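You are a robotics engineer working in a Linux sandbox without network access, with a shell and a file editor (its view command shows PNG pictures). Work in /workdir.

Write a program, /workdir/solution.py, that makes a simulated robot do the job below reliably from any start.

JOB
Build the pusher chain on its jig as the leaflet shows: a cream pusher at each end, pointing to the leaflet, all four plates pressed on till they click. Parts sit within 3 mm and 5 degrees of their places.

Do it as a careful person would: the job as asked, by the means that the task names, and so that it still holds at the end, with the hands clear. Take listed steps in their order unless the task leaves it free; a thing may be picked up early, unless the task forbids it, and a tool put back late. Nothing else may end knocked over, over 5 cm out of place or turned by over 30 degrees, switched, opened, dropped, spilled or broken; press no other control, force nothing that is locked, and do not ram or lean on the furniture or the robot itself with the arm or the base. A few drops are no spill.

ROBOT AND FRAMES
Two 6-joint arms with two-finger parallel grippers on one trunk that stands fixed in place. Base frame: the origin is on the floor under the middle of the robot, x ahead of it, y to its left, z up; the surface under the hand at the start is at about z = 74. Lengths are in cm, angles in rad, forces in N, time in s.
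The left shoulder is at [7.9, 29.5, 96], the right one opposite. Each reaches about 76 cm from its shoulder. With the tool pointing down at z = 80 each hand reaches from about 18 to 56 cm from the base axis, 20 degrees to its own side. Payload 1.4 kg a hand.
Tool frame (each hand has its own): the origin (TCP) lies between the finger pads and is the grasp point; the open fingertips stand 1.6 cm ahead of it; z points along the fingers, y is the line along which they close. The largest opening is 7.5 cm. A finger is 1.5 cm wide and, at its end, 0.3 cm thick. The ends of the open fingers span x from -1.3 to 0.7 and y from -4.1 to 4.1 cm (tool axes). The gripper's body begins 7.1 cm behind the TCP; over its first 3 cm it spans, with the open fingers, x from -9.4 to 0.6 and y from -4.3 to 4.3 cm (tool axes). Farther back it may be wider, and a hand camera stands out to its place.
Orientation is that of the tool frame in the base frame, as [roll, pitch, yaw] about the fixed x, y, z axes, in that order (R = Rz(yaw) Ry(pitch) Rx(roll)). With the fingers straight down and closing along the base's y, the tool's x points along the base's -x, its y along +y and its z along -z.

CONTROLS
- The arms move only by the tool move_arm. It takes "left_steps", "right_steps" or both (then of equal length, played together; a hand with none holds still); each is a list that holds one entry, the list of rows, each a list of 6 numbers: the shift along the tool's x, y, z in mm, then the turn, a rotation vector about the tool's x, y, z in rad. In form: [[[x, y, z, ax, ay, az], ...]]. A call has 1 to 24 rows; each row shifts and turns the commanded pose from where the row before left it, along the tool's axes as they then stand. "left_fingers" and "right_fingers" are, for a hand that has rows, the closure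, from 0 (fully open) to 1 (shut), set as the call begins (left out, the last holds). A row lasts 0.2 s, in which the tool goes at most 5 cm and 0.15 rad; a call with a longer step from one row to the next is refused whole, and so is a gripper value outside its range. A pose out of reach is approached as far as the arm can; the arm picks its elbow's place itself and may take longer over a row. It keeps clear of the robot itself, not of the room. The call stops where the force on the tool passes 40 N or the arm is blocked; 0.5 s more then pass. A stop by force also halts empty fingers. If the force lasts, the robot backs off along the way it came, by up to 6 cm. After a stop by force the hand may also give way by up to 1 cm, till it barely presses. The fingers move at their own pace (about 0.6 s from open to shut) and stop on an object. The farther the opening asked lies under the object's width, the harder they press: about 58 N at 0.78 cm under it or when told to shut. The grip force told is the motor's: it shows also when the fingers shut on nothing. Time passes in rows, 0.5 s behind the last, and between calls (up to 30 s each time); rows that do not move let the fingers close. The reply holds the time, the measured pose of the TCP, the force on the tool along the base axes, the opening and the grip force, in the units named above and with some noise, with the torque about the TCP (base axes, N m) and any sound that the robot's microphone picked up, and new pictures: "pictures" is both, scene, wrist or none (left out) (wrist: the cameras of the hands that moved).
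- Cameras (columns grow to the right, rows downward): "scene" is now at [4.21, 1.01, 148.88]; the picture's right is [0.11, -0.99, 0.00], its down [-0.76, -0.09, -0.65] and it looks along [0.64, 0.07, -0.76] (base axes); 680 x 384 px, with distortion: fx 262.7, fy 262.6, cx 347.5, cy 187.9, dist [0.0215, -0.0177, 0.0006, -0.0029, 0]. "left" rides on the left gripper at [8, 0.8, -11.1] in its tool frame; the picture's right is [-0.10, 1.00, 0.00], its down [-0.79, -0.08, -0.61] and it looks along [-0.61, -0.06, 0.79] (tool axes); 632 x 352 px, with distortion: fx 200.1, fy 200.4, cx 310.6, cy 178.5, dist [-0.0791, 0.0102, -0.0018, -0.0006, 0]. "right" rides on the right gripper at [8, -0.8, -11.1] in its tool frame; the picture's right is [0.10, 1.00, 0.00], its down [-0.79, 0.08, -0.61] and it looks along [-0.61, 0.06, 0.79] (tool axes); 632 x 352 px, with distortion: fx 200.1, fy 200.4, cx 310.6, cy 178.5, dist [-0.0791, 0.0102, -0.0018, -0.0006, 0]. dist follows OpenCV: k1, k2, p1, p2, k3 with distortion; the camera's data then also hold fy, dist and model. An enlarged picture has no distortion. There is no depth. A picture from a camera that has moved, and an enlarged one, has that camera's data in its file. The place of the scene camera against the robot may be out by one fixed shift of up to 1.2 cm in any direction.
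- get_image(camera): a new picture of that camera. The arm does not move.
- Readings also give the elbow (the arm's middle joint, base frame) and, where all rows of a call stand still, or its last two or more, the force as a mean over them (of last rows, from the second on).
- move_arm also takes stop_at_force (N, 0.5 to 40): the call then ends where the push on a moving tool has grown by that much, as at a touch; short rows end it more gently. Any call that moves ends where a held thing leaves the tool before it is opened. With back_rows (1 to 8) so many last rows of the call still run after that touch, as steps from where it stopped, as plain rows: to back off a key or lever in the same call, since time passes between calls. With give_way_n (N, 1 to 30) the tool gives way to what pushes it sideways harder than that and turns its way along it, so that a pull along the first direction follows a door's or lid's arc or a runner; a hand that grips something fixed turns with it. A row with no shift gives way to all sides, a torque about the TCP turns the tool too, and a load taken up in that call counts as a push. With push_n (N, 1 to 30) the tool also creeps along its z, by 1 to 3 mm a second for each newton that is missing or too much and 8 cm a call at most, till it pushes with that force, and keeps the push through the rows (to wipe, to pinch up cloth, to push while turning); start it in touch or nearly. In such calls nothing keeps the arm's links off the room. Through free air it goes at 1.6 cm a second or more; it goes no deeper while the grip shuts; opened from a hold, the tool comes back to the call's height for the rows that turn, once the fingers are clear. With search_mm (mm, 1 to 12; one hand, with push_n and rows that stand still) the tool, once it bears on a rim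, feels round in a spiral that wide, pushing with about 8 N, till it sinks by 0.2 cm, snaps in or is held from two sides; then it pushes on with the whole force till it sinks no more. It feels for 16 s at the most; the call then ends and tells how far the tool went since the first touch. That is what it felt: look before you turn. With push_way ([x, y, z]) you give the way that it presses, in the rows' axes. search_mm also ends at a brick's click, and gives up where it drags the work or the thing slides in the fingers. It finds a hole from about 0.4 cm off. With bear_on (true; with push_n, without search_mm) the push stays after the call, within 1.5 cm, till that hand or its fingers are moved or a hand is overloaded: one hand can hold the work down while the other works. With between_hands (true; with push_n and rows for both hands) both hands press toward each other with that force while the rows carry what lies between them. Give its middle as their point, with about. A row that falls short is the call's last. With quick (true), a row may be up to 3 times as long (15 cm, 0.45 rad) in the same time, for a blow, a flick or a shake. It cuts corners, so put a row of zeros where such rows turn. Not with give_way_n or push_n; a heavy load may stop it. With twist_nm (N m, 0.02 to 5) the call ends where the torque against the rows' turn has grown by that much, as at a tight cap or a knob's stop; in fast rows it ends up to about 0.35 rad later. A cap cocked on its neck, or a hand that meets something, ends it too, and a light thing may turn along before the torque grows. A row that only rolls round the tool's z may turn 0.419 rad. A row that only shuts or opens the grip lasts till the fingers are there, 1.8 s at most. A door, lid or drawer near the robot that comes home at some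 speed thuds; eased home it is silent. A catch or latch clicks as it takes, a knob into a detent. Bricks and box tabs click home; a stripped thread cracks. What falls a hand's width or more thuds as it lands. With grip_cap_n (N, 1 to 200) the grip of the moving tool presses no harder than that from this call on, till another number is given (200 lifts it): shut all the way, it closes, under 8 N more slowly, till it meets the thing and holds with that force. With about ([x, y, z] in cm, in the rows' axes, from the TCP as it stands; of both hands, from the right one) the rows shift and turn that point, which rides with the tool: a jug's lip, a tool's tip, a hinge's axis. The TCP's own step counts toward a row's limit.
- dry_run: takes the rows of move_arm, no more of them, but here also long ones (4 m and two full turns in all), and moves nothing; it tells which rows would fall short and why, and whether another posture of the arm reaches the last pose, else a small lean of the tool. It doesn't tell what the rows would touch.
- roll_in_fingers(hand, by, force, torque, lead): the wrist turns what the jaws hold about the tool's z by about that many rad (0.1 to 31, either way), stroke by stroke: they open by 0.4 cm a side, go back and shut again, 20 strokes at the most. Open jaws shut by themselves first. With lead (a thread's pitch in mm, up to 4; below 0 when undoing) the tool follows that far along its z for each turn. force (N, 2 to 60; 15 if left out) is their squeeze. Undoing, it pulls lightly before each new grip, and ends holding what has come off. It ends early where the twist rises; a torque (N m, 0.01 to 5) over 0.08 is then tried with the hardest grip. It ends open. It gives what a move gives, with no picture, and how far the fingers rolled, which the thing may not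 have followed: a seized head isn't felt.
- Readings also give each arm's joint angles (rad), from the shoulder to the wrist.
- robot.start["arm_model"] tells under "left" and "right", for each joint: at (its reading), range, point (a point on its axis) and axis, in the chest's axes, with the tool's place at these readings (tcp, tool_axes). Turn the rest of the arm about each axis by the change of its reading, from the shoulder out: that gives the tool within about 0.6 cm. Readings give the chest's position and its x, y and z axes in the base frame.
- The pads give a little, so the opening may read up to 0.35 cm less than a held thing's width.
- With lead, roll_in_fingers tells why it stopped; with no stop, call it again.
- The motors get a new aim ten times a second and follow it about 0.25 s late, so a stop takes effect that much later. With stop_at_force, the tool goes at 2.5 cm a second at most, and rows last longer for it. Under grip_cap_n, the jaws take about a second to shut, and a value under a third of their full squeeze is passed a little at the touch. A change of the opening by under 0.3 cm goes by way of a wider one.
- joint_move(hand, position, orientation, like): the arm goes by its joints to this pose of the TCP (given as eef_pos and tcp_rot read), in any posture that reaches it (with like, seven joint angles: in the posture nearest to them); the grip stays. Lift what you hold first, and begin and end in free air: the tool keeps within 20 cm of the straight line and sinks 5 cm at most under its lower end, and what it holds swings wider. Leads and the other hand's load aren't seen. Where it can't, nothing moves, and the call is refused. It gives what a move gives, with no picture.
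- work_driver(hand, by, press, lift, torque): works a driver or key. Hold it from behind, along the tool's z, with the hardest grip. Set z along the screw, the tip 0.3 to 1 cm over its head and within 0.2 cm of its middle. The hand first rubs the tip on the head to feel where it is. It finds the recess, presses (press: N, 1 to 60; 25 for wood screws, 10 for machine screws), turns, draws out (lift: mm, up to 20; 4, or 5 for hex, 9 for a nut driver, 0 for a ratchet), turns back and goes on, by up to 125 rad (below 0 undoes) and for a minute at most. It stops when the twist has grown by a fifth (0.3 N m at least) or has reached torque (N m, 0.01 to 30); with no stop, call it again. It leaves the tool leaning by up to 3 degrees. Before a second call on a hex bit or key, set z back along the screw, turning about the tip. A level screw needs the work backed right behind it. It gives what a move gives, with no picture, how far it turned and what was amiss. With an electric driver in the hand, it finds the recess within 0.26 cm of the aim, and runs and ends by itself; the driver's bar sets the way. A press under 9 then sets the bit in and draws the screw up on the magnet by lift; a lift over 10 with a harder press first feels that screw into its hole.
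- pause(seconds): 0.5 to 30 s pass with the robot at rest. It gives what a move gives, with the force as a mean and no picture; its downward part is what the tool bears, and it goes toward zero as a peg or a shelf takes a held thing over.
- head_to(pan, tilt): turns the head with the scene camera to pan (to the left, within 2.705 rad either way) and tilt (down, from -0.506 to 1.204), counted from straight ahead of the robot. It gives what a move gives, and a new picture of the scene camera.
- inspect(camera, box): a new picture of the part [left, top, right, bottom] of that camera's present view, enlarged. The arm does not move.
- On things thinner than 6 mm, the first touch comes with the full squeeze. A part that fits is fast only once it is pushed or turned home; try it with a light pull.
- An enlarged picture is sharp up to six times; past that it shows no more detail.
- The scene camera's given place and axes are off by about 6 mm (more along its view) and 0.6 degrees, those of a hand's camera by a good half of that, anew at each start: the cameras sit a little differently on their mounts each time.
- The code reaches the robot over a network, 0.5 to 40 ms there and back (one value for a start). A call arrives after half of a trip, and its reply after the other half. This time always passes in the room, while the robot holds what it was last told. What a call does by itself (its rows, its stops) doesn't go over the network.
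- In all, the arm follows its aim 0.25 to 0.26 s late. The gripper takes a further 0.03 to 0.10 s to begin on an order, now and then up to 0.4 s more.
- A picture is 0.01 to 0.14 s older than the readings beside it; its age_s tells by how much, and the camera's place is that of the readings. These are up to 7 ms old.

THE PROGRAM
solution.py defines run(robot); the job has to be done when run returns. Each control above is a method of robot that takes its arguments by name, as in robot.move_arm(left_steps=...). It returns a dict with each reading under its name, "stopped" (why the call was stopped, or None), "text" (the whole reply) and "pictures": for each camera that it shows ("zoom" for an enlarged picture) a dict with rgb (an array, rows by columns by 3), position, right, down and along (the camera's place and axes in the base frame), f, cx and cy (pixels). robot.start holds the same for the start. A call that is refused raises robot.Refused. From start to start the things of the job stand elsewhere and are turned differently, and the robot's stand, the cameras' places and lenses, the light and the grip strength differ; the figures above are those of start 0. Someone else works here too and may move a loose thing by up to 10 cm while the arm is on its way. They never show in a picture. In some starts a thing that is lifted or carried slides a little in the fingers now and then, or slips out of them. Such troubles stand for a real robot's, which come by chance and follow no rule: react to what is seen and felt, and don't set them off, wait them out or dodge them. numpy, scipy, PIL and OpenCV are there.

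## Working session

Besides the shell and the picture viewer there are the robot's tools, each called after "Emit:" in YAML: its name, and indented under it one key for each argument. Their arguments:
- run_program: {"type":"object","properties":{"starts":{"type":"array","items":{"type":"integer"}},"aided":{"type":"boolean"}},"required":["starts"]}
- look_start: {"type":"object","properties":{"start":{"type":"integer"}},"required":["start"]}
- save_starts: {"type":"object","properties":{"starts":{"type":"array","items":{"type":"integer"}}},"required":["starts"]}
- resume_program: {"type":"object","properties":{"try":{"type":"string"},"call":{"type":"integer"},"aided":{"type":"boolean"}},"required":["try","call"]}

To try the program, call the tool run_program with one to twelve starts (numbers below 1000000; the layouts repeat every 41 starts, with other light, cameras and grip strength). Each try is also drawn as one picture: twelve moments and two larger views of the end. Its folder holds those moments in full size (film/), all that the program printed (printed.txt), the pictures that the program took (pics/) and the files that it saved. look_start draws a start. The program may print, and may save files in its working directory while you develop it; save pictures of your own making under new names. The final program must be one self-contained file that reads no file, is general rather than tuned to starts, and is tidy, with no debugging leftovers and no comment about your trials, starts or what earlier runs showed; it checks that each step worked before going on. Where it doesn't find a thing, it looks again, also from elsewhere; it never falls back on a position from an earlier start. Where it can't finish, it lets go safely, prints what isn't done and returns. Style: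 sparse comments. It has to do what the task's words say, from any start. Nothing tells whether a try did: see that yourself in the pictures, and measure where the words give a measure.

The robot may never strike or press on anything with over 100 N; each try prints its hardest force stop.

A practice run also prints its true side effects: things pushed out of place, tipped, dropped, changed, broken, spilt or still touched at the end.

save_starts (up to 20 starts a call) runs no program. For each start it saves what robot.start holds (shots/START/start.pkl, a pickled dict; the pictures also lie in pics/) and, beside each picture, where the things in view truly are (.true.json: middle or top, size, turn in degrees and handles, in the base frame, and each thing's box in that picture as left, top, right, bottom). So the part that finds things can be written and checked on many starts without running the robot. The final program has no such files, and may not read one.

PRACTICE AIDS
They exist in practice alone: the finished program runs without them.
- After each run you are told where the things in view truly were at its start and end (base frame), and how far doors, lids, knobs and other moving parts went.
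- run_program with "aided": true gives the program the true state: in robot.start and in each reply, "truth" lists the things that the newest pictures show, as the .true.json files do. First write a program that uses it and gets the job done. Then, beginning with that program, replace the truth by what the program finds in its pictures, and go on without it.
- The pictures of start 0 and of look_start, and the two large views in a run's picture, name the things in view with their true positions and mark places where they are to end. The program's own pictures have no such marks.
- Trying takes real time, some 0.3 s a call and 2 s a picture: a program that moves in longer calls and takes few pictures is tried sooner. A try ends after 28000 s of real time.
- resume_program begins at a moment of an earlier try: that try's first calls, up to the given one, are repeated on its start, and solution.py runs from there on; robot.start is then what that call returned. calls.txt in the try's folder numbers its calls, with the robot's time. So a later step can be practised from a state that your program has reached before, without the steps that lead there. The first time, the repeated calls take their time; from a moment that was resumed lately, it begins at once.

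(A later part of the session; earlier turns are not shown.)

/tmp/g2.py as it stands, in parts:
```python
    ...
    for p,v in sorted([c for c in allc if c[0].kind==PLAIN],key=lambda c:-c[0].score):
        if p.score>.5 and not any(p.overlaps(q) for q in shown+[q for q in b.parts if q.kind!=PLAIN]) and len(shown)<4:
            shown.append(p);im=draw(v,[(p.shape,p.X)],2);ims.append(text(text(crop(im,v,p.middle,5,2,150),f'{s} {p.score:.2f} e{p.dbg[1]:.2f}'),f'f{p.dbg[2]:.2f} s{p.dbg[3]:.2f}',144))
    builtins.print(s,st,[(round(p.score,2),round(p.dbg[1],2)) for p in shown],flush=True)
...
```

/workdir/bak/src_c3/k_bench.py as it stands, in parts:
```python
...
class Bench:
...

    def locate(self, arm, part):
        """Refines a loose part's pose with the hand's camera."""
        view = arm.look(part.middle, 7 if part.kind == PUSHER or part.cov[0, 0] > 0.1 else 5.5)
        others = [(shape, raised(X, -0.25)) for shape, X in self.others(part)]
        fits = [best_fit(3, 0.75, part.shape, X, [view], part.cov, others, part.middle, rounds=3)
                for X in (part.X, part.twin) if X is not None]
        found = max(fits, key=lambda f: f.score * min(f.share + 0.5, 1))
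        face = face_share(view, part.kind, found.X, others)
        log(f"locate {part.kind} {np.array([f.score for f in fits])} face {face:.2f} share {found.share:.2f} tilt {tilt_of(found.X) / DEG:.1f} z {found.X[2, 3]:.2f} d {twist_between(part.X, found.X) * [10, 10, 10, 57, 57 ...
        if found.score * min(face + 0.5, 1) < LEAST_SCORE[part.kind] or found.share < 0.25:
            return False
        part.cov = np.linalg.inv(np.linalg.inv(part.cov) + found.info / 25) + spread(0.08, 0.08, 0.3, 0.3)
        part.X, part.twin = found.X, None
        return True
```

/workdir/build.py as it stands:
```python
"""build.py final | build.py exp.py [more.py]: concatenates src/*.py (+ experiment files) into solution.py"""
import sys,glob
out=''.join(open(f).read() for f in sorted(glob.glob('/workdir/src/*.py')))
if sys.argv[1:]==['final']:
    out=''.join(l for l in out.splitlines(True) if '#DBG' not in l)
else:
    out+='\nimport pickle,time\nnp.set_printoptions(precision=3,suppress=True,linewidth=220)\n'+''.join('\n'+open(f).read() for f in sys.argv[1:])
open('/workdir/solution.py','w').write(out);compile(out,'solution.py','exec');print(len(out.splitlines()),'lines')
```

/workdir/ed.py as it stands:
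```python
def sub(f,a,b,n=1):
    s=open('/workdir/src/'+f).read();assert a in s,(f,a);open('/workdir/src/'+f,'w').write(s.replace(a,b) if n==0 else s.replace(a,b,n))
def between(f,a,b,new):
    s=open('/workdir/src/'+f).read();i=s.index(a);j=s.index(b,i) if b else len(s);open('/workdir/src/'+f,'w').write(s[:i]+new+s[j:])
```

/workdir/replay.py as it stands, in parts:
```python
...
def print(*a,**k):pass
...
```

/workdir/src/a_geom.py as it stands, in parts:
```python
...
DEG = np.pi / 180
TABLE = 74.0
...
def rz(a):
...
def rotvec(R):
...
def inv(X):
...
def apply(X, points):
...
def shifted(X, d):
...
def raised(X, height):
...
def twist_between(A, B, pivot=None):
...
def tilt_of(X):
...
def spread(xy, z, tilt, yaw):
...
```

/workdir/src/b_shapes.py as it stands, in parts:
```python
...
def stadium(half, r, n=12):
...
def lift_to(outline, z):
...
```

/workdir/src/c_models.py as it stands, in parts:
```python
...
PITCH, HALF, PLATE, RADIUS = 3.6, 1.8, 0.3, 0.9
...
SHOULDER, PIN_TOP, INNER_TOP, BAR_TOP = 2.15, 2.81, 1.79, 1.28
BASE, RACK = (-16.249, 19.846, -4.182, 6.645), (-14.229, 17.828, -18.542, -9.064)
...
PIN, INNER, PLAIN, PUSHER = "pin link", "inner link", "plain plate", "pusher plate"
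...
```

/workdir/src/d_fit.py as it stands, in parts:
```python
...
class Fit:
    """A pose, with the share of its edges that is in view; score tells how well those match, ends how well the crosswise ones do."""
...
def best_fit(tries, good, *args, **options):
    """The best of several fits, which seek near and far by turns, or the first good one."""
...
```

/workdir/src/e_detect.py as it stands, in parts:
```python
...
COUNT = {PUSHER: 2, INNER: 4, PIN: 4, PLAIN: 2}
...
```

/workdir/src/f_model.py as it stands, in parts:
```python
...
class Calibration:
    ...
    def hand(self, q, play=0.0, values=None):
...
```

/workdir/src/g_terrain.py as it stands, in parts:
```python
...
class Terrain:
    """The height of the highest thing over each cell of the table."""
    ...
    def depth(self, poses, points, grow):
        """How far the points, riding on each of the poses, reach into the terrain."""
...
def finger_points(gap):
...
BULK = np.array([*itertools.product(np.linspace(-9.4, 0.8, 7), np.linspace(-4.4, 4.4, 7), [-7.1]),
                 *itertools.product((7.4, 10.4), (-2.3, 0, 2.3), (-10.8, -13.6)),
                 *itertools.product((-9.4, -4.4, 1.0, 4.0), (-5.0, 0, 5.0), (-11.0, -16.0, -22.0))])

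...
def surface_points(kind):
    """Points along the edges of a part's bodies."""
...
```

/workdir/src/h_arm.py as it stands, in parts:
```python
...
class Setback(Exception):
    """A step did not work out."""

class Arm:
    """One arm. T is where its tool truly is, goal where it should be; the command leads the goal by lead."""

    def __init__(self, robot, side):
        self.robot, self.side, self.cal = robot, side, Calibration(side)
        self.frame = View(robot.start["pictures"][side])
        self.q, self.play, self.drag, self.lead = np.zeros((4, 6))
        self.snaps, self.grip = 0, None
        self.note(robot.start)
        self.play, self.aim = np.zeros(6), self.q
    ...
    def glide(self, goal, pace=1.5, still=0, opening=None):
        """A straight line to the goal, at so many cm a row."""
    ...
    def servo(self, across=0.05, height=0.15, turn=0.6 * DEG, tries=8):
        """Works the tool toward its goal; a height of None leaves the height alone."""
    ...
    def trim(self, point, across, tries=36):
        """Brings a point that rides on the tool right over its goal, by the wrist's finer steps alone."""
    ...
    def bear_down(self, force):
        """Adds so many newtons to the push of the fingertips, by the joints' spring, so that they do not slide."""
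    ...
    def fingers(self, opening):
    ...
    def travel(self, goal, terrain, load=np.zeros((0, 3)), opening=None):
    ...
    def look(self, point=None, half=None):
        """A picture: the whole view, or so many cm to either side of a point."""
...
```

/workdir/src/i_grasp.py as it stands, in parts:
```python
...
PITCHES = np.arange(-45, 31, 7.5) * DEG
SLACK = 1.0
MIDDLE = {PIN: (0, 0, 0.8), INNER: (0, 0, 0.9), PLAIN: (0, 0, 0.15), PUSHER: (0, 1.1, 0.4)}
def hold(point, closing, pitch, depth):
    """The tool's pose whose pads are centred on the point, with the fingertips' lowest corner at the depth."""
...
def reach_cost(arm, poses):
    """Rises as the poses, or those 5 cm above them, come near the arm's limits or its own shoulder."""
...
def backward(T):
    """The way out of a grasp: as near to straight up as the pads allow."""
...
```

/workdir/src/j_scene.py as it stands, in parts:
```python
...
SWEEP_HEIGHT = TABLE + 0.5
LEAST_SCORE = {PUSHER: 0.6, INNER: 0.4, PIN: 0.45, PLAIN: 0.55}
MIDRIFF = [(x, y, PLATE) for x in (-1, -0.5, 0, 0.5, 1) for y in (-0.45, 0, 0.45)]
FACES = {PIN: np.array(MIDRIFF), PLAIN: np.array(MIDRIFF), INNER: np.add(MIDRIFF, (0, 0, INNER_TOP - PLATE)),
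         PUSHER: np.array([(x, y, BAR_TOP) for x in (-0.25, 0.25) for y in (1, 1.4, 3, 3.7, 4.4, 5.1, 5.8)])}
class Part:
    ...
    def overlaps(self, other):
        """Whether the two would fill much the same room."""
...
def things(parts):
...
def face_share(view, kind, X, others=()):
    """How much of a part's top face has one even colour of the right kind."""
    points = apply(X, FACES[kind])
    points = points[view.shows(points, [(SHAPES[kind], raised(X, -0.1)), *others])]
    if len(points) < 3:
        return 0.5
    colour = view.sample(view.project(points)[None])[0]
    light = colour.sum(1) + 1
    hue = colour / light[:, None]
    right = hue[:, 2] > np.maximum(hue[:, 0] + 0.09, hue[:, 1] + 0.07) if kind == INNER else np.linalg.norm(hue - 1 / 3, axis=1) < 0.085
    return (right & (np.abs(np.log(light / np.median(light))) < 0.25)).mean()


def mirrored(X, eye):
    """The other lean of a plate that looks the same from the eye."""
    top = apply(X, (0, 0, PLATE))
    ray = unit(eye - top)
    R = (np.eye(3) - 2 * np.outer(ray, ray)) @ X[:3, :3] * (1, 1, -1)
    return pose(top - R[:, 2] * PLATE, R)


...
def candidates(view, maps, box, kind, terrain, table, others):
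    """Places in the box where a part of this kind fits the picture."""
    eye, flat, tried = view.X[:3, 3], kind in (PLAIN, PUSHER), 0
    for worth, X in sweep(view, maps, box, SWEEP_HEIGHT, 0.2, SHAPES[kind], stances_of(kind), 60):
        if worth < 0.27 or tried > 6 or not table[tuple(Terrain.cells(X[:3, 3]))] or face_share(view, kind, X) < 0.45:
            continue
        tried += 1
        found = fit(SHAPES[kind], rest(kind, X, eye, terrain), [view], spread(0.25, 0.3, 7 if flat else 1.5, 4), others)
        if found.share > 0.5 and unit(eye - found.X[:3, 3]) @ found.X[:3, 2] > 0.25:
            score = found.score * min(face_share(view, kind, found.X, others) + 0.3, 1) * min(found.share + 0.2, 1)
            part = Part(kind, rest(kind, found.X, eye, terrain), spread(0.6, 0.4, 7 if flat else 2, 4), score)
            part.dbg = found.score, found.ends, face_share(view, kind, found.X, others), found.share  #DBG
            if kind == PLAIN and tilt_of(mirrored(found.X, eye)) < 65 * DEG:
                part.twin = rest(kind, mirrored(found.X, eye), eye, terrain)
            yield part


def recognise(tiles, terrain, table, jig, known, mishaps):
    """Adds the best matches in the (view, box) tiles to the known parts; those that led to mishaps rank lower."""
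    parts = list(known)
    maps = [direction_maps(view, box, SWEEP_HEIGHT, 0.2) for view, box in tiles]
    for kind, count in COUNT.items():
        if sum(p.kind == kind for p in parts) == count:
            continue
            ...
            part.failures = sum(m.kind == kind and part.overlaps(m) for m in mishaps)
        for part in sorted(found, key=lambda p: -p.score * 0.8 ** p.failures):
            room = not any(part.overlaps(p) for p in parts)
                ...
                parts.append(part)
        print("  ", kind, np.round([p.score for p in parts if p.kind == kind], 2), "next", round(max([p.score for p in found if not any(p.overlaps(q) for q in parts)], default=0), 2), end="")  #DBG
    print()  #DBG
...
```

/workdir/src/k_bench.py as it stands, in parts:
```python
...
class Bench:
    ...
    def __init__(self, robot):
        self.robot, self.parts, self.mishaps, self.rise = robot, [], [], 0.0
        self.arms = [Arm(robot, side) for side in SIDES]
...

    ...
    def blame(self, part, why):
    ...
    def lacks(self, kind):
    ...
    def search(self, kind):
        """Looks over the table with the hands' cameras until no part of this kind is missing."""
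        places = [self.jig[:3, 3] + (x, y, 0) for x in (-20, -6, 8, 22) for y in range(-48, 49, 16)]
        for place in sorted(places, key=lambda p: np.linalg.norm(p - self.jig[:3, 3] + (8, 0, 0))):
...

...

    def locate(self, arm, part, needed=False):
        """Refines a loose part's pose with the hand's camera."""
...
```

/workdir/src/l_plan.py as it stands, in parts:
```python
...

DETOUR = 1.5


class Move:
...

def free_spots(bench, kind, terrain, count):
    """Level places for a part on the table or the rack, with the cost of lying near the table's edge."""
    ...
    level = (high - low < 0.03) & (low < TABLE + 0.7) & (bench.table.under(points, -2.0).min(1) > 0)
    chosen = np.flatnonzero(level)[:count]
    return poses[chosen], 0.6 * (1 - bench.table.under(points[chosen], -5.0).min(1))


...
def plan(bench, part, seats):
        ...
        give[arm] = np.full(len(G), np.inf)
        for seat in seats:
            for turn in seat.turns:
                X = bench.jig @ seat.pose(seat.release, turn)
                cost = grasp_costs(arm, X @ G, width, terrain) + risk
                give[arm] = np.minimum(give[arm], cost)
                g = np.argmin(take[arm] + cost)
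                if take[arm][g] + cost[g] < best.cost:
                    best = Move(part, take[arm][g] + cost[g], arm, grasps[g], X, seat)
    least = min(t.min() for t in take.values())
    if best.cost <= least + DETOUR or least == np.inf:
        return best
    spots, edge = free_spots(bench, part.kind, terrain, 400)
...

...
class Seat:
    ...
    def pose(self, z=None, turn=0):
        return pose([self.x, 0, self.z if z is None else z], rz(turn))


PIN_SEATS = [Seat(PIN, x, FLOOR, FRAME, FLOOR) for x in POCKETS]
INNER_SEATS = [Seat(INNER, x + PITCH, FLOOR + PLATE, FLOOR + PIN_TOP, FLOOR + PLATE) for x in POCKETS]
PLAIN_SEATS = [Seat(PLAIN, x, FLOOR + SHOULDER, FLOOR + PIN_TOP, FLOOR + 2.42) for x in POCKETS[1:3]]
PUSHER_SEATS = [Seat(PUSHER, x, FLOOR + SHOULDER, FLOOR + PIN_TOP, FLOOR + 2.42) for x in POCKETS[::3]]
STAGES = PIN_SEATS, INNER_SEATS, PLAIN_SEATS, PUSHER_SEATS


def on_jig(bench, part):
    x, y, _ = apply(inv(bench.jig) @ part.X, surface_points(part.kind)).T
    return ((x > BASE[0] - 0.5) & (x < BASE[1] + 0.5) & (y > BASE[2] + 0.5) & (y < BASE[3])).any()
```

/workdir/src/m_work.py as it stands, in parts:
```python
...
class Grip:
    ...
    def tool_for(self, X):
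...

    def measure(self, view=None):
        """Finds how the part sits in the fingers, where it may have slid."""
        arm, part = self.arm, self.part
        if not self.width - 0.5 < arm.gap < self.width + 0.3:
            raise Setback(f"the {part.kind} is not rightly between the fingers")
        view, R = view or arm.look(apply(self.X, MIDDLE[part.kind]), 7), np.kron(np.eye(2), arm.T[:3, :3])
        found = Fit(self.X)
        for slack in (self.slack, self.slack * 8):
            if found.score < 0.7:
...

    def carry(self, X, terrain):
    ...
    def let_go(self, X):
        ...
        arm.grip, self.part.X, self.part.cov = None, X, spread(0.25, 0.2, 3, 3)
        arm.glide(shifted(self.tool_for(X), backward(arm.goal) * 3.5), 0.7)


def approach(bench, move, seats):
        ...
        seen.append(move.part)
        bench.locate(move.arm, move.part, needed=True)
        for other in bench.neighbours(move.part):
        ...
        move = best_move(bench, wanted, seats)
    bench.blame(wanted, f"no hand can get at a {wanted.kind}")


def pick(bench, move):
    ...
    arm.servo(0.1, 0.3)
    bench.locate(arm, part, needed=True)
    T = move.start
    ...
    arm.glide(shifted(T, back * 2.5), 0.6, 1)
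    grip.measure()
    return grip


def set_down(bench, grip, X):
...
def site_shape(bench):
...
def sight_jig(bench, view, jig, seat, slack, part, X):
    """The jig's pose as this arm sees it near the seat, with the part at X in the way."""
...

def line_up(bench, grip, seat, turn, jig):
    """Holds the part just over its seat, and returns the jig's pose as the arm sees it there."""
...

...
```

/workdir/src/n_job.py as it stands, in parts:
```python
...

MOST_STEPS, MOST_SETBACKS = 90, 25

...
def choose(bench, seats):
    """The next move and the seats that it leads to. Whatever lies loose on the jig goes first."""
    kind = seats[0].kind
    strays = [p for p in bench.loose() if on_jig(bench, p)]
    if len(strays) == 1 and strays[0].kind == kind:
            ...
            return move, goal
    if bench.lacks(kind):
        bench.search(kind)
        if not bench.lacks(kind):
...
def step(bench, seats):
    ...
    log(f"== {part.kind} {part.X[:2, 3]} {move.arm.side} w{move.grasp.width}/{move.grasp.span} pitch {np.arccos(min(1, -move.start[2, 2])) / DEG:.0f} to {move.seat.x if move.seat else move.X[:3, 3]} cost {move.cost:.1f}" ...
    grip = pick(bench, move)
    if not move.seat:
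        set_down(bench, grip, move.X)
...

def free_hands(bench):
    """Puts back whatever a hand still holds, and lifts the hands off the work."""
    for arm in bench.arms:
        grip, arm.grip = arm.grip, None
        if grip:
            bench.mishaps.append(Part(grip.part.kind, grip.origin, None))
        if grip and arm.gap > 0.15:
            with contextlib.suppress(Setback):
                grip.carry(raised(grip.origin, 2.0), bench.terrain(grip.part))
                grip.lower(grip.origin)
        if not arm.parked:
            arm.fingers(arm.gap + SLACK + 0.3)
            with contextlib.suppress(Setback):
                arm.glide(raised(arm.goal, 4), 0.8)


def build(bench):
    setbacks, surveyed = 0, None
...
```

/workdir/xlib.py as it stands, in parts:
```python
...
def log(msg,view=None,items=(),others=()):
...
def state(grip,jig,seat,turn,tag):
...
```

View /workdir/tmp/a.png

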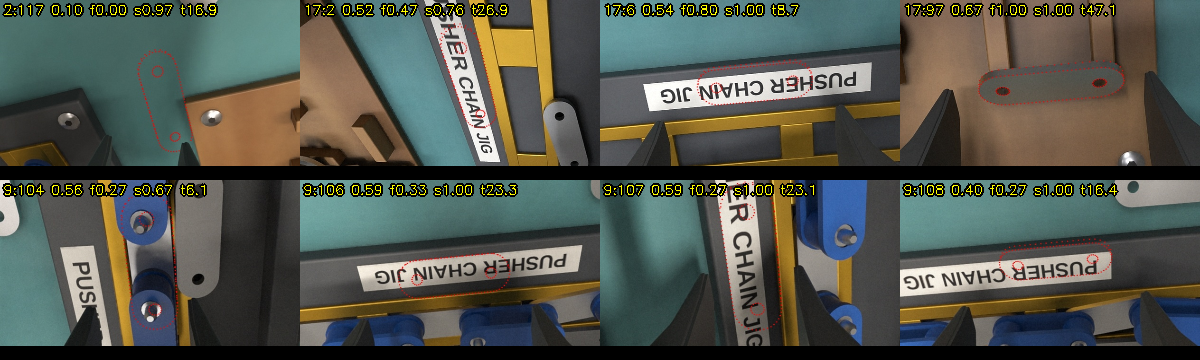

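```bash
cd /workdir && python - <<'E'
from ed import *
# --- scene
sub('j_scene.py','''LEAST_SCORE = {PUSHER: 0.6, INNER: 0.4, PIN: 0.45, PLAIN: 0.55}
MIDRIFF = [(x, y, PLATE) for x in (-1, -0.5, 0, 0.5, 1) for y in (-0.45, 0, 0.45)]
FACES = {PIN: np.array(MIDRIFF), PLAIN: np.array(MIDRIFF), INNER''','''LEAST_SCORE = {PUSHER: 0.6, INNER: 0.4, PIN: 0.48, PLAIN: 0.58}
MIDRIFF = [(x, y, PLATE) for x in np.linspace(-1.1, 1.1, 12) for y in np.linspace(-0.5, 0.5, 5)]
FACES = {PIN: np.array(MIDRIFF), PLAIN: np.array(MIDRIFF), INNER''')
sub('j_scene.py','''    if len(points) < 3:
        return 0.5
''','''    if len(points) < len(FACES[kind]) / 5:
        return 0.7
''')
sub('j_scene.py','''def mirrored(X, eye):''','''def likeness(view, kind, found, others, lenience):
    """A fit's score, less for a wrong face and for long edges that match without the ends."""
    face = face_share(view, kind, found.X, others) + lenience * (0.35 if kind == PLAIN else 1)
    return found.score * min(face, 1) * min(found.ends + 0.6, 1)


def mirrored(X, eye):''')
sub('j_scene.py','''found.score * min(face_share(view, kind, found.X, others) + 0.3, 1) * min(found.share + 0.2, 1)''','''likeness(view, kind, found, others, 0.3) * min(found.share + 0.2, 1)''')
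between('j_scene.py','''        for part in sorted(found, key=lambda p: -p.score * 0.8''','''        print("  ", kind''','''            part.score *= 0.9 ** part.failures
        hidden = sum(p.kind == INNER and p.seat is not None for p in known) == COUNT[INNER]
        for part in sorted(found, key=lambda p: -p.score):
            room = not any(part.overlaps(p) for p in parts if not (hidden and p.kind == PIN))
            if room and part.score > LEAST_SCORE[kind] and sum(p.kind == kind for p in parts) < count:
                parts.append(part)
''')
sub('j_scene.py','''    parts = list(known)
    maps =''','''    parts, terrain = list(known), Terrain(terrain.heights, things(p for p in known if p.seat))
    maps =''')
# --- terrain
sub('g_terrain.py','''                 *itertools.product((7.4, 10.4), (-2.3, 0, 2.3), (-10.8, -13.6)),
''','''                 *((x, y, z) for x, z in ((9, -10.4), (7.1, -11.8), (10.45, -12.3), (8.55, -13.7)) for y in (-2.3, 0, 2.3)),
''')
# --- arm
sub('h_arm.py','''class Arm:
''','''def twice(look):
    """Gives a look that ends in a setback a second chance."""
    @functools.wraps(look)
    def again(*args):
        with contextlib.suppress(Setback):
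            return look(*args)
        print("   AGAIN", look.__name__)  #DBG
        return look(*args)
    return again


class Arm:
''')
# --- bench
between('k_bench.py','''    def locate(self, arm, part, needed=False):''',None,'''    def locate(self, arm, part):
        """Refines a loose part's pose with the hand's camera, and tells whether it is there."""
        view = arm.look(part.middle, 7 if part.kind == PUSHER or part.cov[0, 0] > 0.1 else 5.5)
        others = [(shape, raised(X, -0.25)) for shape, X in self.others(part)]
        fits = [best_fit(3, 0.75, part.shape, X, [view], part.cov, others, part.middle, rounds=3)
                for X in (part.X, part.twin) if X is not None]
        found = max(fits, key=lambda f: f.score * min(f.share + 0.5, 1))
        log(f"locate {part.kind} {np.array([f.score for f in fits])} ends {found.ends:.2f} face {face_share(view, part.kind, found.X, others):.2f} share {found.share:.2f} tilt {tilt_of(found.X) / DEG:.1f} z {found.X[2, 3]:.2f} d {twist_between(part.X, found.X) * [10, 10, 10, 57, 57, 57]}", view, [(part.shape, found.X)])  #DBG
        if likeness(view, part.kind, found, others, 0.8) < LEAST_SCORE[part.kind] or found.share < 0.25:
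            return False
        part.cov = np.linalg.inv(np.linalg.inv(part.cov) + found.info / 25) + spread(0.13, 0.13, 0.5, 0.5)
        part.X, part.twin = found.X, None
        return True

    def confirm(self, arm, part):
        if not (self.locate(arm, part) or self.locate(arm, part)):
            self.blame(part, f"one {part.kind} is not where it was seen")
''')
sub('k_bench.py','''self.robot, self.parts, self.mishaps, self.rise = robot, [], [], 0.0''','''self.robot, self.parts, self.mishaps, self.rise, self.searches = robot, [], [], 0.0, 0''')
sub('k_bench.py','''        places = [self.jig[:3, 3] + (x, y, 0) for x in (-20, -6, 8, 22)''','''        self.searches += 1
        places = [self.jig[:3, 3] + (x, y, 0) for x in (-20, -6, 8, 22)''')
# --- plan
between('l_plan.py','def on_jig(bench, part):',None,'''def astray(bench, part):
    """Whether a part lies on the jig, or behind it, where the growing chain would bar the hand."""
    x, y, _ = apply(inv(bench.jig) @ part.X, surface_points(part.kind)).T
    return (((x > BASE[0] - 0.5) & (x < BASE[1] + 0.5) & (y > BASE[2] + 0.5)) | behind(x, y)).any()
''')
sub('l_plan.py','''def free_spots(''','''def behind(x, y):
    return (x > BASE[0] - 2) & (x < BASE[1] + 2) & (y > BASE[3])


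def free_spots(''')
sub('l_plan.py','''    chosen = np.flatnonzero(level)[:count]
''','''    chosen = np.flatnonzero(level & ~behind(*apply(inv(bench.jig), points).T[:2]).any(0))[:count]
''')
sub('l_plan.py','''        return pose([self.x, 0, self.z if z is None else z], rz(turn))
''','''        return pose([self.x, 0, self.z if z is None else z], rz(turn))

    def misfit(self, jig, X):
        """How far a part at X lies beside this seat, and how far its highest edge lies above it."""
        D = inv(jig @ self.pose()) @ X
        ends = [apply(D @ pose(R=rz(turn)), LINK) - LINK for turn in self.turns]
        aside = min(np.linalg.norm(miss[:, :2], axis=1).max() for miss in ends)
        return aside, apply(D, lift_to(stadium(HALF, RADIUS, 2), 0))[:, 2].max()

    def takes(self, jig, X):
        """Whether a part at X is in this seat, or for a plate, on its pins and ready to be pressed."""
        aside, proud = self.misfit(jig, X)
        most = {PIN: (0.2, 0.2), INNER: (0.4, 0.55)}.get(self.kind, (0.4, 0.9))
        return aside < most[0] and -0.5 < proud < most[1]
''')
sub('l_plan.py','''DETOUR = 1.5
''','''DETOUR = 1.5
LINK = np.array([(-HALF, 0, 0), (HALF, 0, 0)])
''')
# --- work
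sub('m_work.py','''    def measure(self, view=None):
        """Finds how the part sits in the fingers, where it may have slid."""
''','''    @twice
    def check(self):
        self.measure(self.arm.look(apply(self.X, MIDDLE[self.part.kind]), 7))

    def measure(self, view):
        """Finds how the part sits in the fingers, where it may have slid."""
''')
sub('m_work.py','''        view, R = view or arm.look(apply(self.X, MIDDLE[part.kind]), 7), np.kron(np.eye(2), arm.T[:3, :3])
        found = Fit(self.X)
''','''        found, R = Fit(self.X), np.kron(np.eye(2), arm.T[:3, :3])
''')
sub('m_work.py','grip.measure()','grip.check()',0)
sub('m_work.py','bench.locate(move.arm, move.part, needed=True)','bench.confirm(move.arm, move.part)')
sub('m_work.py','bench.locate(arm, part, needed=True)','bench.confirm(arm, part)')
sub('m_work.py','''f"no hand can get at a {wanted.kind}"''','''f"no hand can get at one {wanted.kind}"''')
sub('m_work.py','''arm.glide(shifted(self.tool_for(X), backward(arm.goal) * 3.5), 0.7)''','''arm.glide(shifted(self.tool_for(X), backward(arm.goal) * 3.5), 0.7, 1)''')
between('m_work.py','def line_up(bench',None,'''@twice
def sight_both(bench, grip, seat, jig, slack):
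    view = grip.arm.look(apply(jig, (seat.x, 0, seat.entry)), 10)
    grip.measure(view)
    return sight_jig(bench, view, jig, seat, slack, grip.part, grip.X)


def line_up(bench, grip, seat, turn, jig, bias):
    """Holds the part just over its seat, and returns the jig's pose as the arm sees it there."""
    arm = grip.arm
    for height, slack in ((2.2, spread(0.25, 0.25, 0.3, 0.4)), (0.6, spread(0.08, 0.08, 0.15, 0.2))):
        arm.glide(grip.tool_for(jig @ seat.pose(seat.entry + height, turn)), 0.6)
        arm.servo(0.15, 0.2)
        jig = sight_both(bench, grip, seat, jig, slack)
    arm.glide(grip.tool_for(shifted(jig, bias) @ seat.pose(seat.entry + 0.17, turn)), 0.3)
    for _ in range(3):
        arm.servo(0.15, 0.12)
        arm.trim(grip.H[:3, 3], 0.016 if seat.kind == PIN else 0.028)
        if grip.X[2, 3] - TABLE < seat.entry + 0.5:
            break
    return jig


def slide_down(grip, seat, turn, jig):
    """Pushes an inner link down its pins; tells whether it has got past their shoulders."""
    def lower(push, pace):
        grip.arm.glide(grip.tool_for(jig @ seat.pose(seat.z - push, turn)), pace, 1)
        state(grip, jig, seat, turn, f"push {push}")  #DBG
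        return seat.misfit(jig, grip.X)

    for push in (0.1, 0.6, 1.3):
        aside, proud = lower(push, 0.4)
        if aside > 0.35 or proud < 0.3:
            break
    if push > 0.1 and proud < 0.8:
        lower(0.1, 0.6)
    return aside < 0.35 and proud < 0.8


def insert(bench, grip, seat, X):
    """Lets the part go into its seat; returns the jig's pose as the arm sees it."""
    arm, jig, turn = grip.arm, bench.jig, 0 if (inv(bench.jig) @ X)[0, 0] > 0 else np.pi
    grip.carry(jig @ seat.pose(seat.entry + 2.2, turn), bench.terrain(grip.part))
    bias = np.zeros(3)
    for _ in range(5):
        jig = line_up(bench, grip, seat, turn, jig, bias)
        state(grip, jig, seat, turn, "over")  #DBG
        if slide_down(grip, seat, turn, shifted(jig, bias)) if seat.kind == INNER else seat.misfit(jig, grip.X)[0] < 0.1 or arm.snaps:
            grip.let_go(jig @ seat.pose(seat.release, turn))
            return jig
        if seat.kind == INNER:
            bias[:2] = (bias - 0.6 * (grip.X - jig @ seat.pose())[:3, 3])[:2].clip(-0.12, 0.12)
    raise Setback(f"the {seat.kind} does not go into its place")


@twice
def examine(bench, arm, part, seat, jig):
    """Finds a part that has been let go at its seat; returns how well it matches, and the jig's pose as the arm sees it."""
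    view = arm.look(apply(jig, (seat.x, 0, seat.entry)), 9)
    jig = sight_jig(bench, view, jig, seat, spread(0.1, 0.1, 0.15, 0.2), part, part.X)
    others, slack = [(site_shape(bench), raised(jig, -0.15))], spread(0.15, 0.2, {PIN: 4, INNER: 0.7}.get(part.kind, 2), 2)
    found = best_fit(3, 0.75, part.shape, part.X, [view], slack, others, part.middle, rounds=3)
    D = inv(jig @ seat.pose()) @ found.X  #DBG
    log(f"examine {found.score:.2f} {D[:3, 3] * 10} rot {rotvec(D[:3, :3] @ rz(0 if D[0, 0] > 0 else np.pi)) / DEG}", view, [(part.shape, found.X)], others)  #DBG
    if found.score < 0.35:
        raise Setback(f"the {part.kind} is not where it was let go")
    part.X = found.X
    return found.score, jig


def pressing_pose(bench, arm, part, seat):
    """The shut fingertips' pose on top of a plate, in the jig's frame."""
    top, terrain = BAR_TOP if part.kind == PUSHER else PLATE, bench.terrain(part)
    ways = list(itertools.product(np.arange(4) * 90 * DEG, PITCHES))
    local = seat.pose(seat.release) @ np.array([hold((0, 0, top), closing, pitch, top) for closing, pitch in ways])
    poses = bench.jig @ local
    cost = reach_cost(arm, poses) + [(pitch / 0.5) ** 2 for _, pitch in ways]
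    cost[(terrain.depth(poses, BULK, 1.0) > -0.7) | (terrain.depth(poses, finger_points(0.0), 0.2) > -0.1)] = np.inf
    if cost.min() == np.inf:
        raise Setback(f"the fingertips cannot get at the {part.kind}")
    log(f"press {np.array(ways[np.argmin(cost)]) / DEG}")  #DBG
    return local[np.argmin(cost)]


def press(bench, arm, part, seat, jig):
    """Presses a plate with the shut fingertips, ever harder, until it has clicked."""
    local = pressing_pose(bench, arm, part, seat)
    arm.travel(raised(jig @ local, 2.5), bench.terrain(), opening=0)
    arm.servo(0.2, 0.3)
    score, jig = examine(bench, arm, part, seat, jig)
    if score > 0.7 and not seat.takes(jig, part.X):
        return
    T = jig @ local
    arm.glide(raised(T, 0.4), 0.5)
    arm.servo(0.08, 0.15)
    arm.glide(raised(T, -0.4), 0.3, 1)
    lead = arm.lead
    for force in range(4, 25, 4):
        if T[2, 3] - arm.T[2, 3] > 0.6 + 0.02 * force:
            break
        arm.bear_down(4)
        log(f"   force {force} off {jig[:3, :3].T @ (arm.T[:3, 3] - T[:3, 3]) * 10} F {arm.force} snaps {arm.snaps}")  #DBG
        if arm.snaps and force >= 8:
            break
    arm.lead = lead
    arm.glide(raised(T, 0.5), 0.3)
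    arm.glide(raised(T, 3.5), 1.0, 1)
    if not arm.snaps:
        bench.blame(part, f"the {part.kind} has not clicked")


def seat_part(bench, arm, part, seat, X):
    """Puts a part in its seat, unless it lies there already, and makes sure that it is home."""
    home, arm.snaps = False, 0
    try:
        jig = insert(bench, arm.grip, seat, X) if arm.grip else bench.jig
        if part.kind in (PIN, INNER):
            jig = examine(bench, arm, part, seat, jig)[1]
            home = seat.takes(jig, part.X)
        elif not arm.snaps:
            press(bench, arm, part, seat, jig)
    finally:
        if home or (arm.snaps and part.kind in (PLAIN, PUSHER)):
            part.seat, part.X = seat, bench.jig @ seat.pose()
        else:
            log("NOT SEATED")  #DBG
            part.failures += 1
''')
# --- job
sub('n_job.py','MOST_STEPS, MOST_SETBACKS = 90, 25','MOST_STEPS, MOST_SETBACKS, MOST_SEARCHES = 70, 14, 2')
sub('n_job.py','on_jig(bench, p)','astray(bench, p)')
sub('n_job.py','Whatever lies loose on the jig goes first.','Whatever lies on or behind the jig goes first.')
sub('n_job.py','''    if bench.lacks(kind):
        bench.search(kind)''','''    if bench.lacks(kind) and bench.searches < MOST_SEARCHES:
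        bench.search(kind)''')
between('n_job.py','''    grip = pick(bench, move)
''','def free_hands','''    for seat in seats:
        if seat.kind == part.kind and seat.takes(bench.jig, part.X) and part.failures < 2:
            return seat_part(bench, move.arm, part, seat, part.X)
    grip = pick(bench, move)
    if move.seat:
        seat_part(bench, move.arm, part, move.seat, move.X)
    else:
        set_down(bench, grip, move.X)


''')
between('n_job.py','''        grip, arm.grip = arm.grip, None
''','def build(','''        grip, arm.grip = arm.grip, None
        if grip:
            bench.mishaps.append(Part(grip.part.kind, grip.origin, None))
            if arm.gap > 0.15 and not grip.part.seat:
                with contextlib.suppress(Setback):
                    grip.carry(raised(grip.origin, 2.0), bench.terrain(grip.part))
                    grip.lower(grip.origin)
            arm.fingers(arm.gap + SLACK + 0.3)
        if not arm.parked:
            with contextlib.suppress(Setback):
                arm.glide(raised(arm.goal, 4), 0.8)


''')
E
sed -n 1,60p src/n_job.py
```

```text
# ---------------------------------------------------------------- the job

MOST_STEPS, MOST_SETBACKS, MOST_SEARCHES = 70, 14, 2


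def open_seats(bench, stage):
    return [seat for seat in stage if not any(p.seat is seat for p in bench.parts)]


def choose(bench, seats):
    """The next move and the seats that it leads to. Whatever lies on or behind the jig goes first."""
    kind = seats[0].kind
    strays = [p for p in bench.loose() if astray(bench, p)]
    if len(strays) == 1 and strays[0].kind == kind:
        options = [(strays, seats)]
    else:
        options = [([p for p in strays if p.failures < 4], ())]
    for parts, goal in options + [([p for p in bench.loose() if p.kind == kind], seats)]:
        move = min((best_move(bench, p, goal) for p in parts), key=lambda m: m.cost, default=None)
        if move and move.cost < np.inf:
            return move, goal
    if bench.lacks(kind) and bench.searches < MOST_SEARCHES:
        bench.search(kind)
        if not bench.lacks(kind):
            return choose(bench, seats)
    raise Setback(f"no {kind} is to be found within reach")


def step(bench, seats):
    move = approach(bench, *choose(bench, seats))
    part = move.part
    log(f"== {part.kind} {part.X[:2, 3]} {move.arm.side} w{move.grasp.width}/{move.grasp.span} pitch {np.arccos(min(1, -move.start[2, 2])) / DEG:.0f} to {move.seat.x if move.seat else move.X[:3, 3]} cost {move.cost:.1f}")  #DBG
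    for seat in seats:
        if seat.kind == part.kind and seat.takes(bench.jig, part.X) and part.failures < 2:
            return seat_part(bench, move.arm, part, seat, part.X)
    grip = pick(bench, move)
    if move.seat:
        seat_part(bench, move.arm, part, move.seat, move.X)
    else:
        set_down(bench, grip, move.X)


def free_hands(bench):
    """Puts back whatever a hand still holds, and lifts the hands off the work."""
    for arm in bench.arms:
        grip, arm.grip = arm.grip, None
        if grip:
            bench.mishaps.append(Part(grip.part.kind, grip.origin, None))
            if arm.gap > 0.15 and not grip.part.seat:
                with contextlib.suppress(Setback):
                    grip.carry(raised(grip.origin, 2.0), bench.terrain(grip.part))
                    grip.lower(grip.origin)
            arm.fingers(arm.gap + SLACK + 0.3)
        if not arm.parked:
            with contextlib.suppress(Setback):
                arm.glide(raised(arm.goal, 4), 0.8)
```

```bash
cd /workdir && python - <<'E'
from ed import *
between('m_work.py','def slide_down(','@twice\ndef examine','''def slide_down(grip, seat, turn, jig, bias):
    """Pushes an inner link down its pins; tells whether it has got past their shoulders."""
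    def lower(push, pace):
        grip.arm.glide(grip.tool_for(shifted(jig, bias) @ seat.pose(seat.z - push, turn)), pace, 1)
        state(grip, jig, seat, turn, f"push {push}")  #DBG
        return seat.misfit(jig, grip.X)

    for push in (0.1, 0.6, 1.3):
        aside, proud = lower(push, 0.4)
        if aside > 0.35 or proud < 0.3:
            break
    if push > 0.1 and proud < 0.8:
        lower(0.1, 0.6)
    return aside < 0.35 and proud < 0.8


def insert(bench, grip, seat, X):
    """Lets the part go into its seat; returns the jig's pose as the arm sees it."""
    arm, jig, turn = grip.arm, bench.jig, 0 if (inv(bench.jig) @ X)[0, 0] > 0 else np.pi
    grip.carry(jig @ seat.pose(seat.entry + 2.2, turn), bench.terrain(grip.part))
    bias = np.zeros(3)
    for _ in range(5):
        jig = line_up(bench, grip, seat, turn, jig, bias)
        state(grip, jig, seat, turn, "over")  #DBG
        if seat.kind == INNER:
            ready = slide_down(grip, seat, turn, jig, bias)
            bias[:2] = (bias - 0.6 * (grip.X - jig @ seat.pose())[:3, 3])[:2].clip(-0.12, 0.12)
        else:
            ready = seat.misfit(jig, grip.X)[0] < 0.1 or arm.snaps
        if ready:
            grip.let_go(jig @ seat.pose(seat.release, turn))
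            return jig
    raise Setback(f"the {seat.kind} does not go into its place")


''')
E
sed -i "s/f'f{p.dbg\[2\]:.2f} s{p.dbg\[3\]:.2f}'/f'f{p.dbg[2]:.2f} s{p.dbg[3]:.2f}'/; s/p.score>.5 and/p.score>.42 and/" /tmp/g2.py
(OMP_NUM_THREADS=1 python /tmp/g2.py /tmp/ga.pkl 2 4 7 9 > /tmp/ga.txt 2>&1 &  OMP_NUM_THREADS=1 python /tmp/g2.py /tmp/gb.pkl 11 13 14 17 > /tmp/gb.txt 2>&1; wait); sed 's/np.float64//g' /tmp/ga.txt /tmp/gb.txt
(OMP_NUM_THREADS=1 python t13.py 0 > /tmp/ga.txt 2>&1 & OMP_NUM_THREADS=1 python t13.py 1 > /tmp/gb.txt 2>&1; wait); cat /tmp/ga.txt /tmp/gb.txt | cut -c1-400
```

```text
2 0 [((0.98), (0.98)), ((0.96), (0.96)), ((0.59), (0.43)), ((0.43), (0.08))]
2 2 [((0.98), (0.98)), ((0.91), (0.85)), ((0.59), (0.41))]
4 0 [((0.97), (0.97)), ((0.96), (0.93)), ((0.58), (0.48)), ((0.43), (0.12))]
4 2 [((0.97), (0.96)), ((0.96), (0.93)), ((0.59), (0.42)), ((0.53), (0.5))]
7 0 [((0.96), (0.96)), ((0.84), (0.79)), ((0.59), (0.5)), ((0.56), (0.23))]
7 2 [((0.97), (0.97)), ((0.96), (0.96)), ((0.62), (0.43)), ((0.59), (0.5))]
9 0 [((1.0), (1.0)), ((0.96), (0.97)), ((0.55), (0.45)), ((0.5), (0.44))]
9 2 [((1.0), (1.0)), ((1.0), (0.99)), ((0.57), (0.54))]
11 0 [((0.9), (0.97)), ((0.86), (0.93)), ((0.57), (0.41)), ((0.49), (0.18))]
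13 0 [((0.97), (0.95)), ((0.87), (0.91)), ((0.59), (0.41)), ((0.51), (0.35))]
13 2 [((0.97), (0.95)), ((0.88), (0.9)), ((0.56), (0.48)), ((0.5), (0.34))]
14 0 [((0.93), (0.87)), ((0.92), (0.91))]
14 2 [((0.98), (0.99)), ((0.93), (0.87)), ((0.47), (0.47))]
17 0 [((0.89), (0.83)), ((0.67), (0.41)), ((0.59), (0.46)), ((0.46), (0.21))]
17 2 [((0.95), (0.95)), ((0.69), (0.4)), ((0.57), (0.43)), ((0.54), (0.36))]
/workdir/t13.py:9: RuntimeWarning: invalid value encountered in arccos
  T=m.X@m.grasp.G;return f"{m.arm.side[0]}{m.grasp.span}/{np.arccos(-T[2,2])/DEG:.0f}{'' if m.seat else '>'}{'' if m.goal is m.part else '*'}({m.cost:.1f})"
0 [52.  2.] 11 | l4.38/8(0.3) l4.38/15(0.5) l4.38/30(1.4) l4.38/38(2.7) | r1.8/0(0.0) r1.8/8(0.3) r1.8/8>(2.0) l1.8/8(0.2) r5.4/30(2.2) | r1.8/8(1.2) l1.8/8(1.3) | l1.2/15(0.4) r1.2/23(0.8)
2 [53.  7.] 13 | r1.8/23>(2.4) l0.78/38>(4.1) l4.38/8(0.1) l4.38/15(0.3) l4.38/23(0.8) l4.38/30(1.5) | r1.8/8(0.2) r1.8/30(1.7) r1.8/7>(1.8) l1.8/8(0.1) r1.8/0>(2.0) l1.8/15(0.3) | l1.8/23(1.9) l5.4/0>(3.2) l1.8/8(0.7) | l1.2/15(0.5) r1.2/23(1.1)
5 [42.  7.] 15 | l1.2/0>(1.7) l1.8/0>(1.7) r1.8/8>(2.4) l4.38/0(0.0) l4.38/0(0.0) r4.38/8(0.8) l4.38/8(0.9) | r1.8/0(0.0) r1.8/0(0.0) r1.8/15(0.7) r1.8/15>(2.0) l1.8/15(0.4) | l1.8/0(0.3) r1.8/8(0.6) | l1.2/0(0.0) l1.2/15(0.4)
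7 [43. -4.] 13 | r1.2/0>(1.7) r1.8/8>(1.9) l4.38/0(0.0) l4.38/8(0.1) l4.38/15(0.7) l4.38/nan>(1.6) r4.38/0(0.0) | r1.8/0(0.0) r1.8/0(0.0) r1.8/0(0.0) r1.8/8(1.1) | r1.8/0(0.3) l1.8/8(0.5) | r1.2/0(0.0) l1.2/0(0.4)
11 [57. 12.] 16 | l1.2/8>(1.8) l1.2/15>(1.9) l4.38/15(0.4) l4.38/23(0.8) l4.38/23(1.0) l4.38/38(2.2) | r1.8/30(1.4) l1.8/30(2.2) r1.8/0>(2.4) l1.8/23(0.8) l5.4/38(3.1) | l1.8/23(1.0) r5.4/15>(4.5) l1.8/30(1.7) | l1.2/23(0.8) l1.2/0>(4.0) l1.2/38(2.4)
15 [52. -3.] 11 | l1.2/8>(1.7) r5.4/8>(2.3) r4.38/8(0.1) l4.38/15(0.4) l4.38/23(0.9) l4.38/0>(2.0) r4.38/15(0.4) | r1.8/0(0.0) r1.8/8(0.1) r1.8/15(0.5) r1.8/38(2.3) | r1.8/0(0.3) l1.8/23(1.0) | r1.2/15(0.4) l1.2/23(0.8)
17 [42.  7.] 10 | l1.8/30>(3.6) l4.38/0(0.0) l4.38/0(0.0) l4.38/0(0.0) l4.38/8(1.0) | r1.8/0(0.0) r1.8/0(0.0) r1.8/15(0.5) r1.8/30(1.6) | l1.8/0(0.3) l5.4/15(2.2) | l1.2/0(0.0) r1.2/8(0.1)
/workdir/t13.py:9: RuntimeWarning: invalid value encountered in arccos
  T=m.X@m.grasp.G;return f"{m.arm.side[0]}{m.grasp.span}/{np.arccos(-T[2,2])/DEG:.0f}{'' if m.seat else '>'}{'' if m.goal is m.part else '*'}({m.cost:.1f})"
1 [47.  6.] 11 | l4.38/0(0.0) l4.38/8(0.1) l4.38/15(0.4) l4.38/0>(1.9) r4.38/8(0.1) | r1.8/0(0.0) r1.8/15(0.4) r1.8/30(1.4) r1.8/23>(2.2) l1.8/0(0.0) | r1.8/23(1.6) l5.4/15(2.5) | r1.2/15(0.4) l1.2/38>(4.8) l1.2/8(0.1)
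4 [49. -3.] 13 | l4.38/8(0.1) l4.38/15(0.6) l4.38/30(1.5) l4.38/8>(1.8) r4.38/8(0.1) | r1.8/0(0.0) r1.8/0(0.0) r1.8/15(0.4) r1.2/8>*(3.1) l1.8/15(0.4) | r1.8/8(0.6) r1.8/23(2.8) | r1.2/8(0.1) l1.2/15(0.4)
6 [57.  1.] 18 | r1.2/38>(3.0) r1.8/45>(4.1) l4.38/23(0.8) l4.38/30(1.4) l4.38/38(2.3) l4.38/15>(3.4) r4.38/23(0.8) | r1.8/15(0.4) l1.8/23(0.6) r5.4/23(2.0) r1.8/45>(5.2) l1.8/30(1.6) | l1.8/8>(3.4) l1.8/30(1.6) r1.8/0>(3.8) r1.8/30(1.7) | r1.2/nan>(3.1) r1.2/30(1.4) r1.2/45>(4.9) l1.2/23(1.1)
10 [52.  7.] 16 | l4.38/8(0.1) l4.38/15(0.3) l4.38/23(0.8) l4.38/30(1.5) | r1.8/8(0.2) r1.8/30(1.5) r1.8/15>(1.9) l1.8/8(0.1) r1.8/0>(2.3) l1.8/23(0.7) | l1.8/30(2.5) l5.4/8>(3.7) l1.8/8(0.8) | r1.2/23(1.3) l1.2/0>(2.3) l1.2/15(0.3)
13 [58.  1.] 13 | r1.2/45>(4.0) l4.38/23(0.8) l4.38/30(1.4) l4.38/38(2.5) l4.38/0>(3.2) r4.38/23(1.0) | r1.8/23(0.8) r1.8/30(1.3) l5.4/23(2.0) r5.4/38(3.1) | r5.4/30(4.5) l1.8/0>(6.5) l1.8/30(4.1) | l1.2/30(1.4) r1.2/30(1.5)
16 [47.  8.] 10 | l1.2/0>(1.6) l4.38/0(0.0) l4.38/0(0.0) l4.38/8(0.1) l4.38/23(0.8) | r1.8/0(0.0) r1.8/15(0.5) r1.8/30(1.5) r1.8/23>(2.1) l1.8/0(0.0) | l1.8/0(0.0) r1.8/23(2.9) | l1.2/0(0.0) r1.2/15(0.4)
18 [54. -3.] 17 | r1.2/8>(1.7) r1.8/8>(1.8) l1.2/23>(2.1) l1.8/23>(2.5) l4.38/15(0.6) l4.38/30(1.4) l4.38/15>(2.2) r4.38/15(0.4) l4.38/0>(2.4) r4.38/23(0.8) | r1.8/0(0.0) r1.8/8(0.1) r1.8/30(1.8) r2.61/45>(7.3) l1.8/15(0.4) | r1.8/15(0.6) r1.8/23(1.3) | r1.2/15(0.7) l1.2/23(0.9)
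```

```bash
cd /workdir && python build.py xlib.py
```

```text
1879 lines
```

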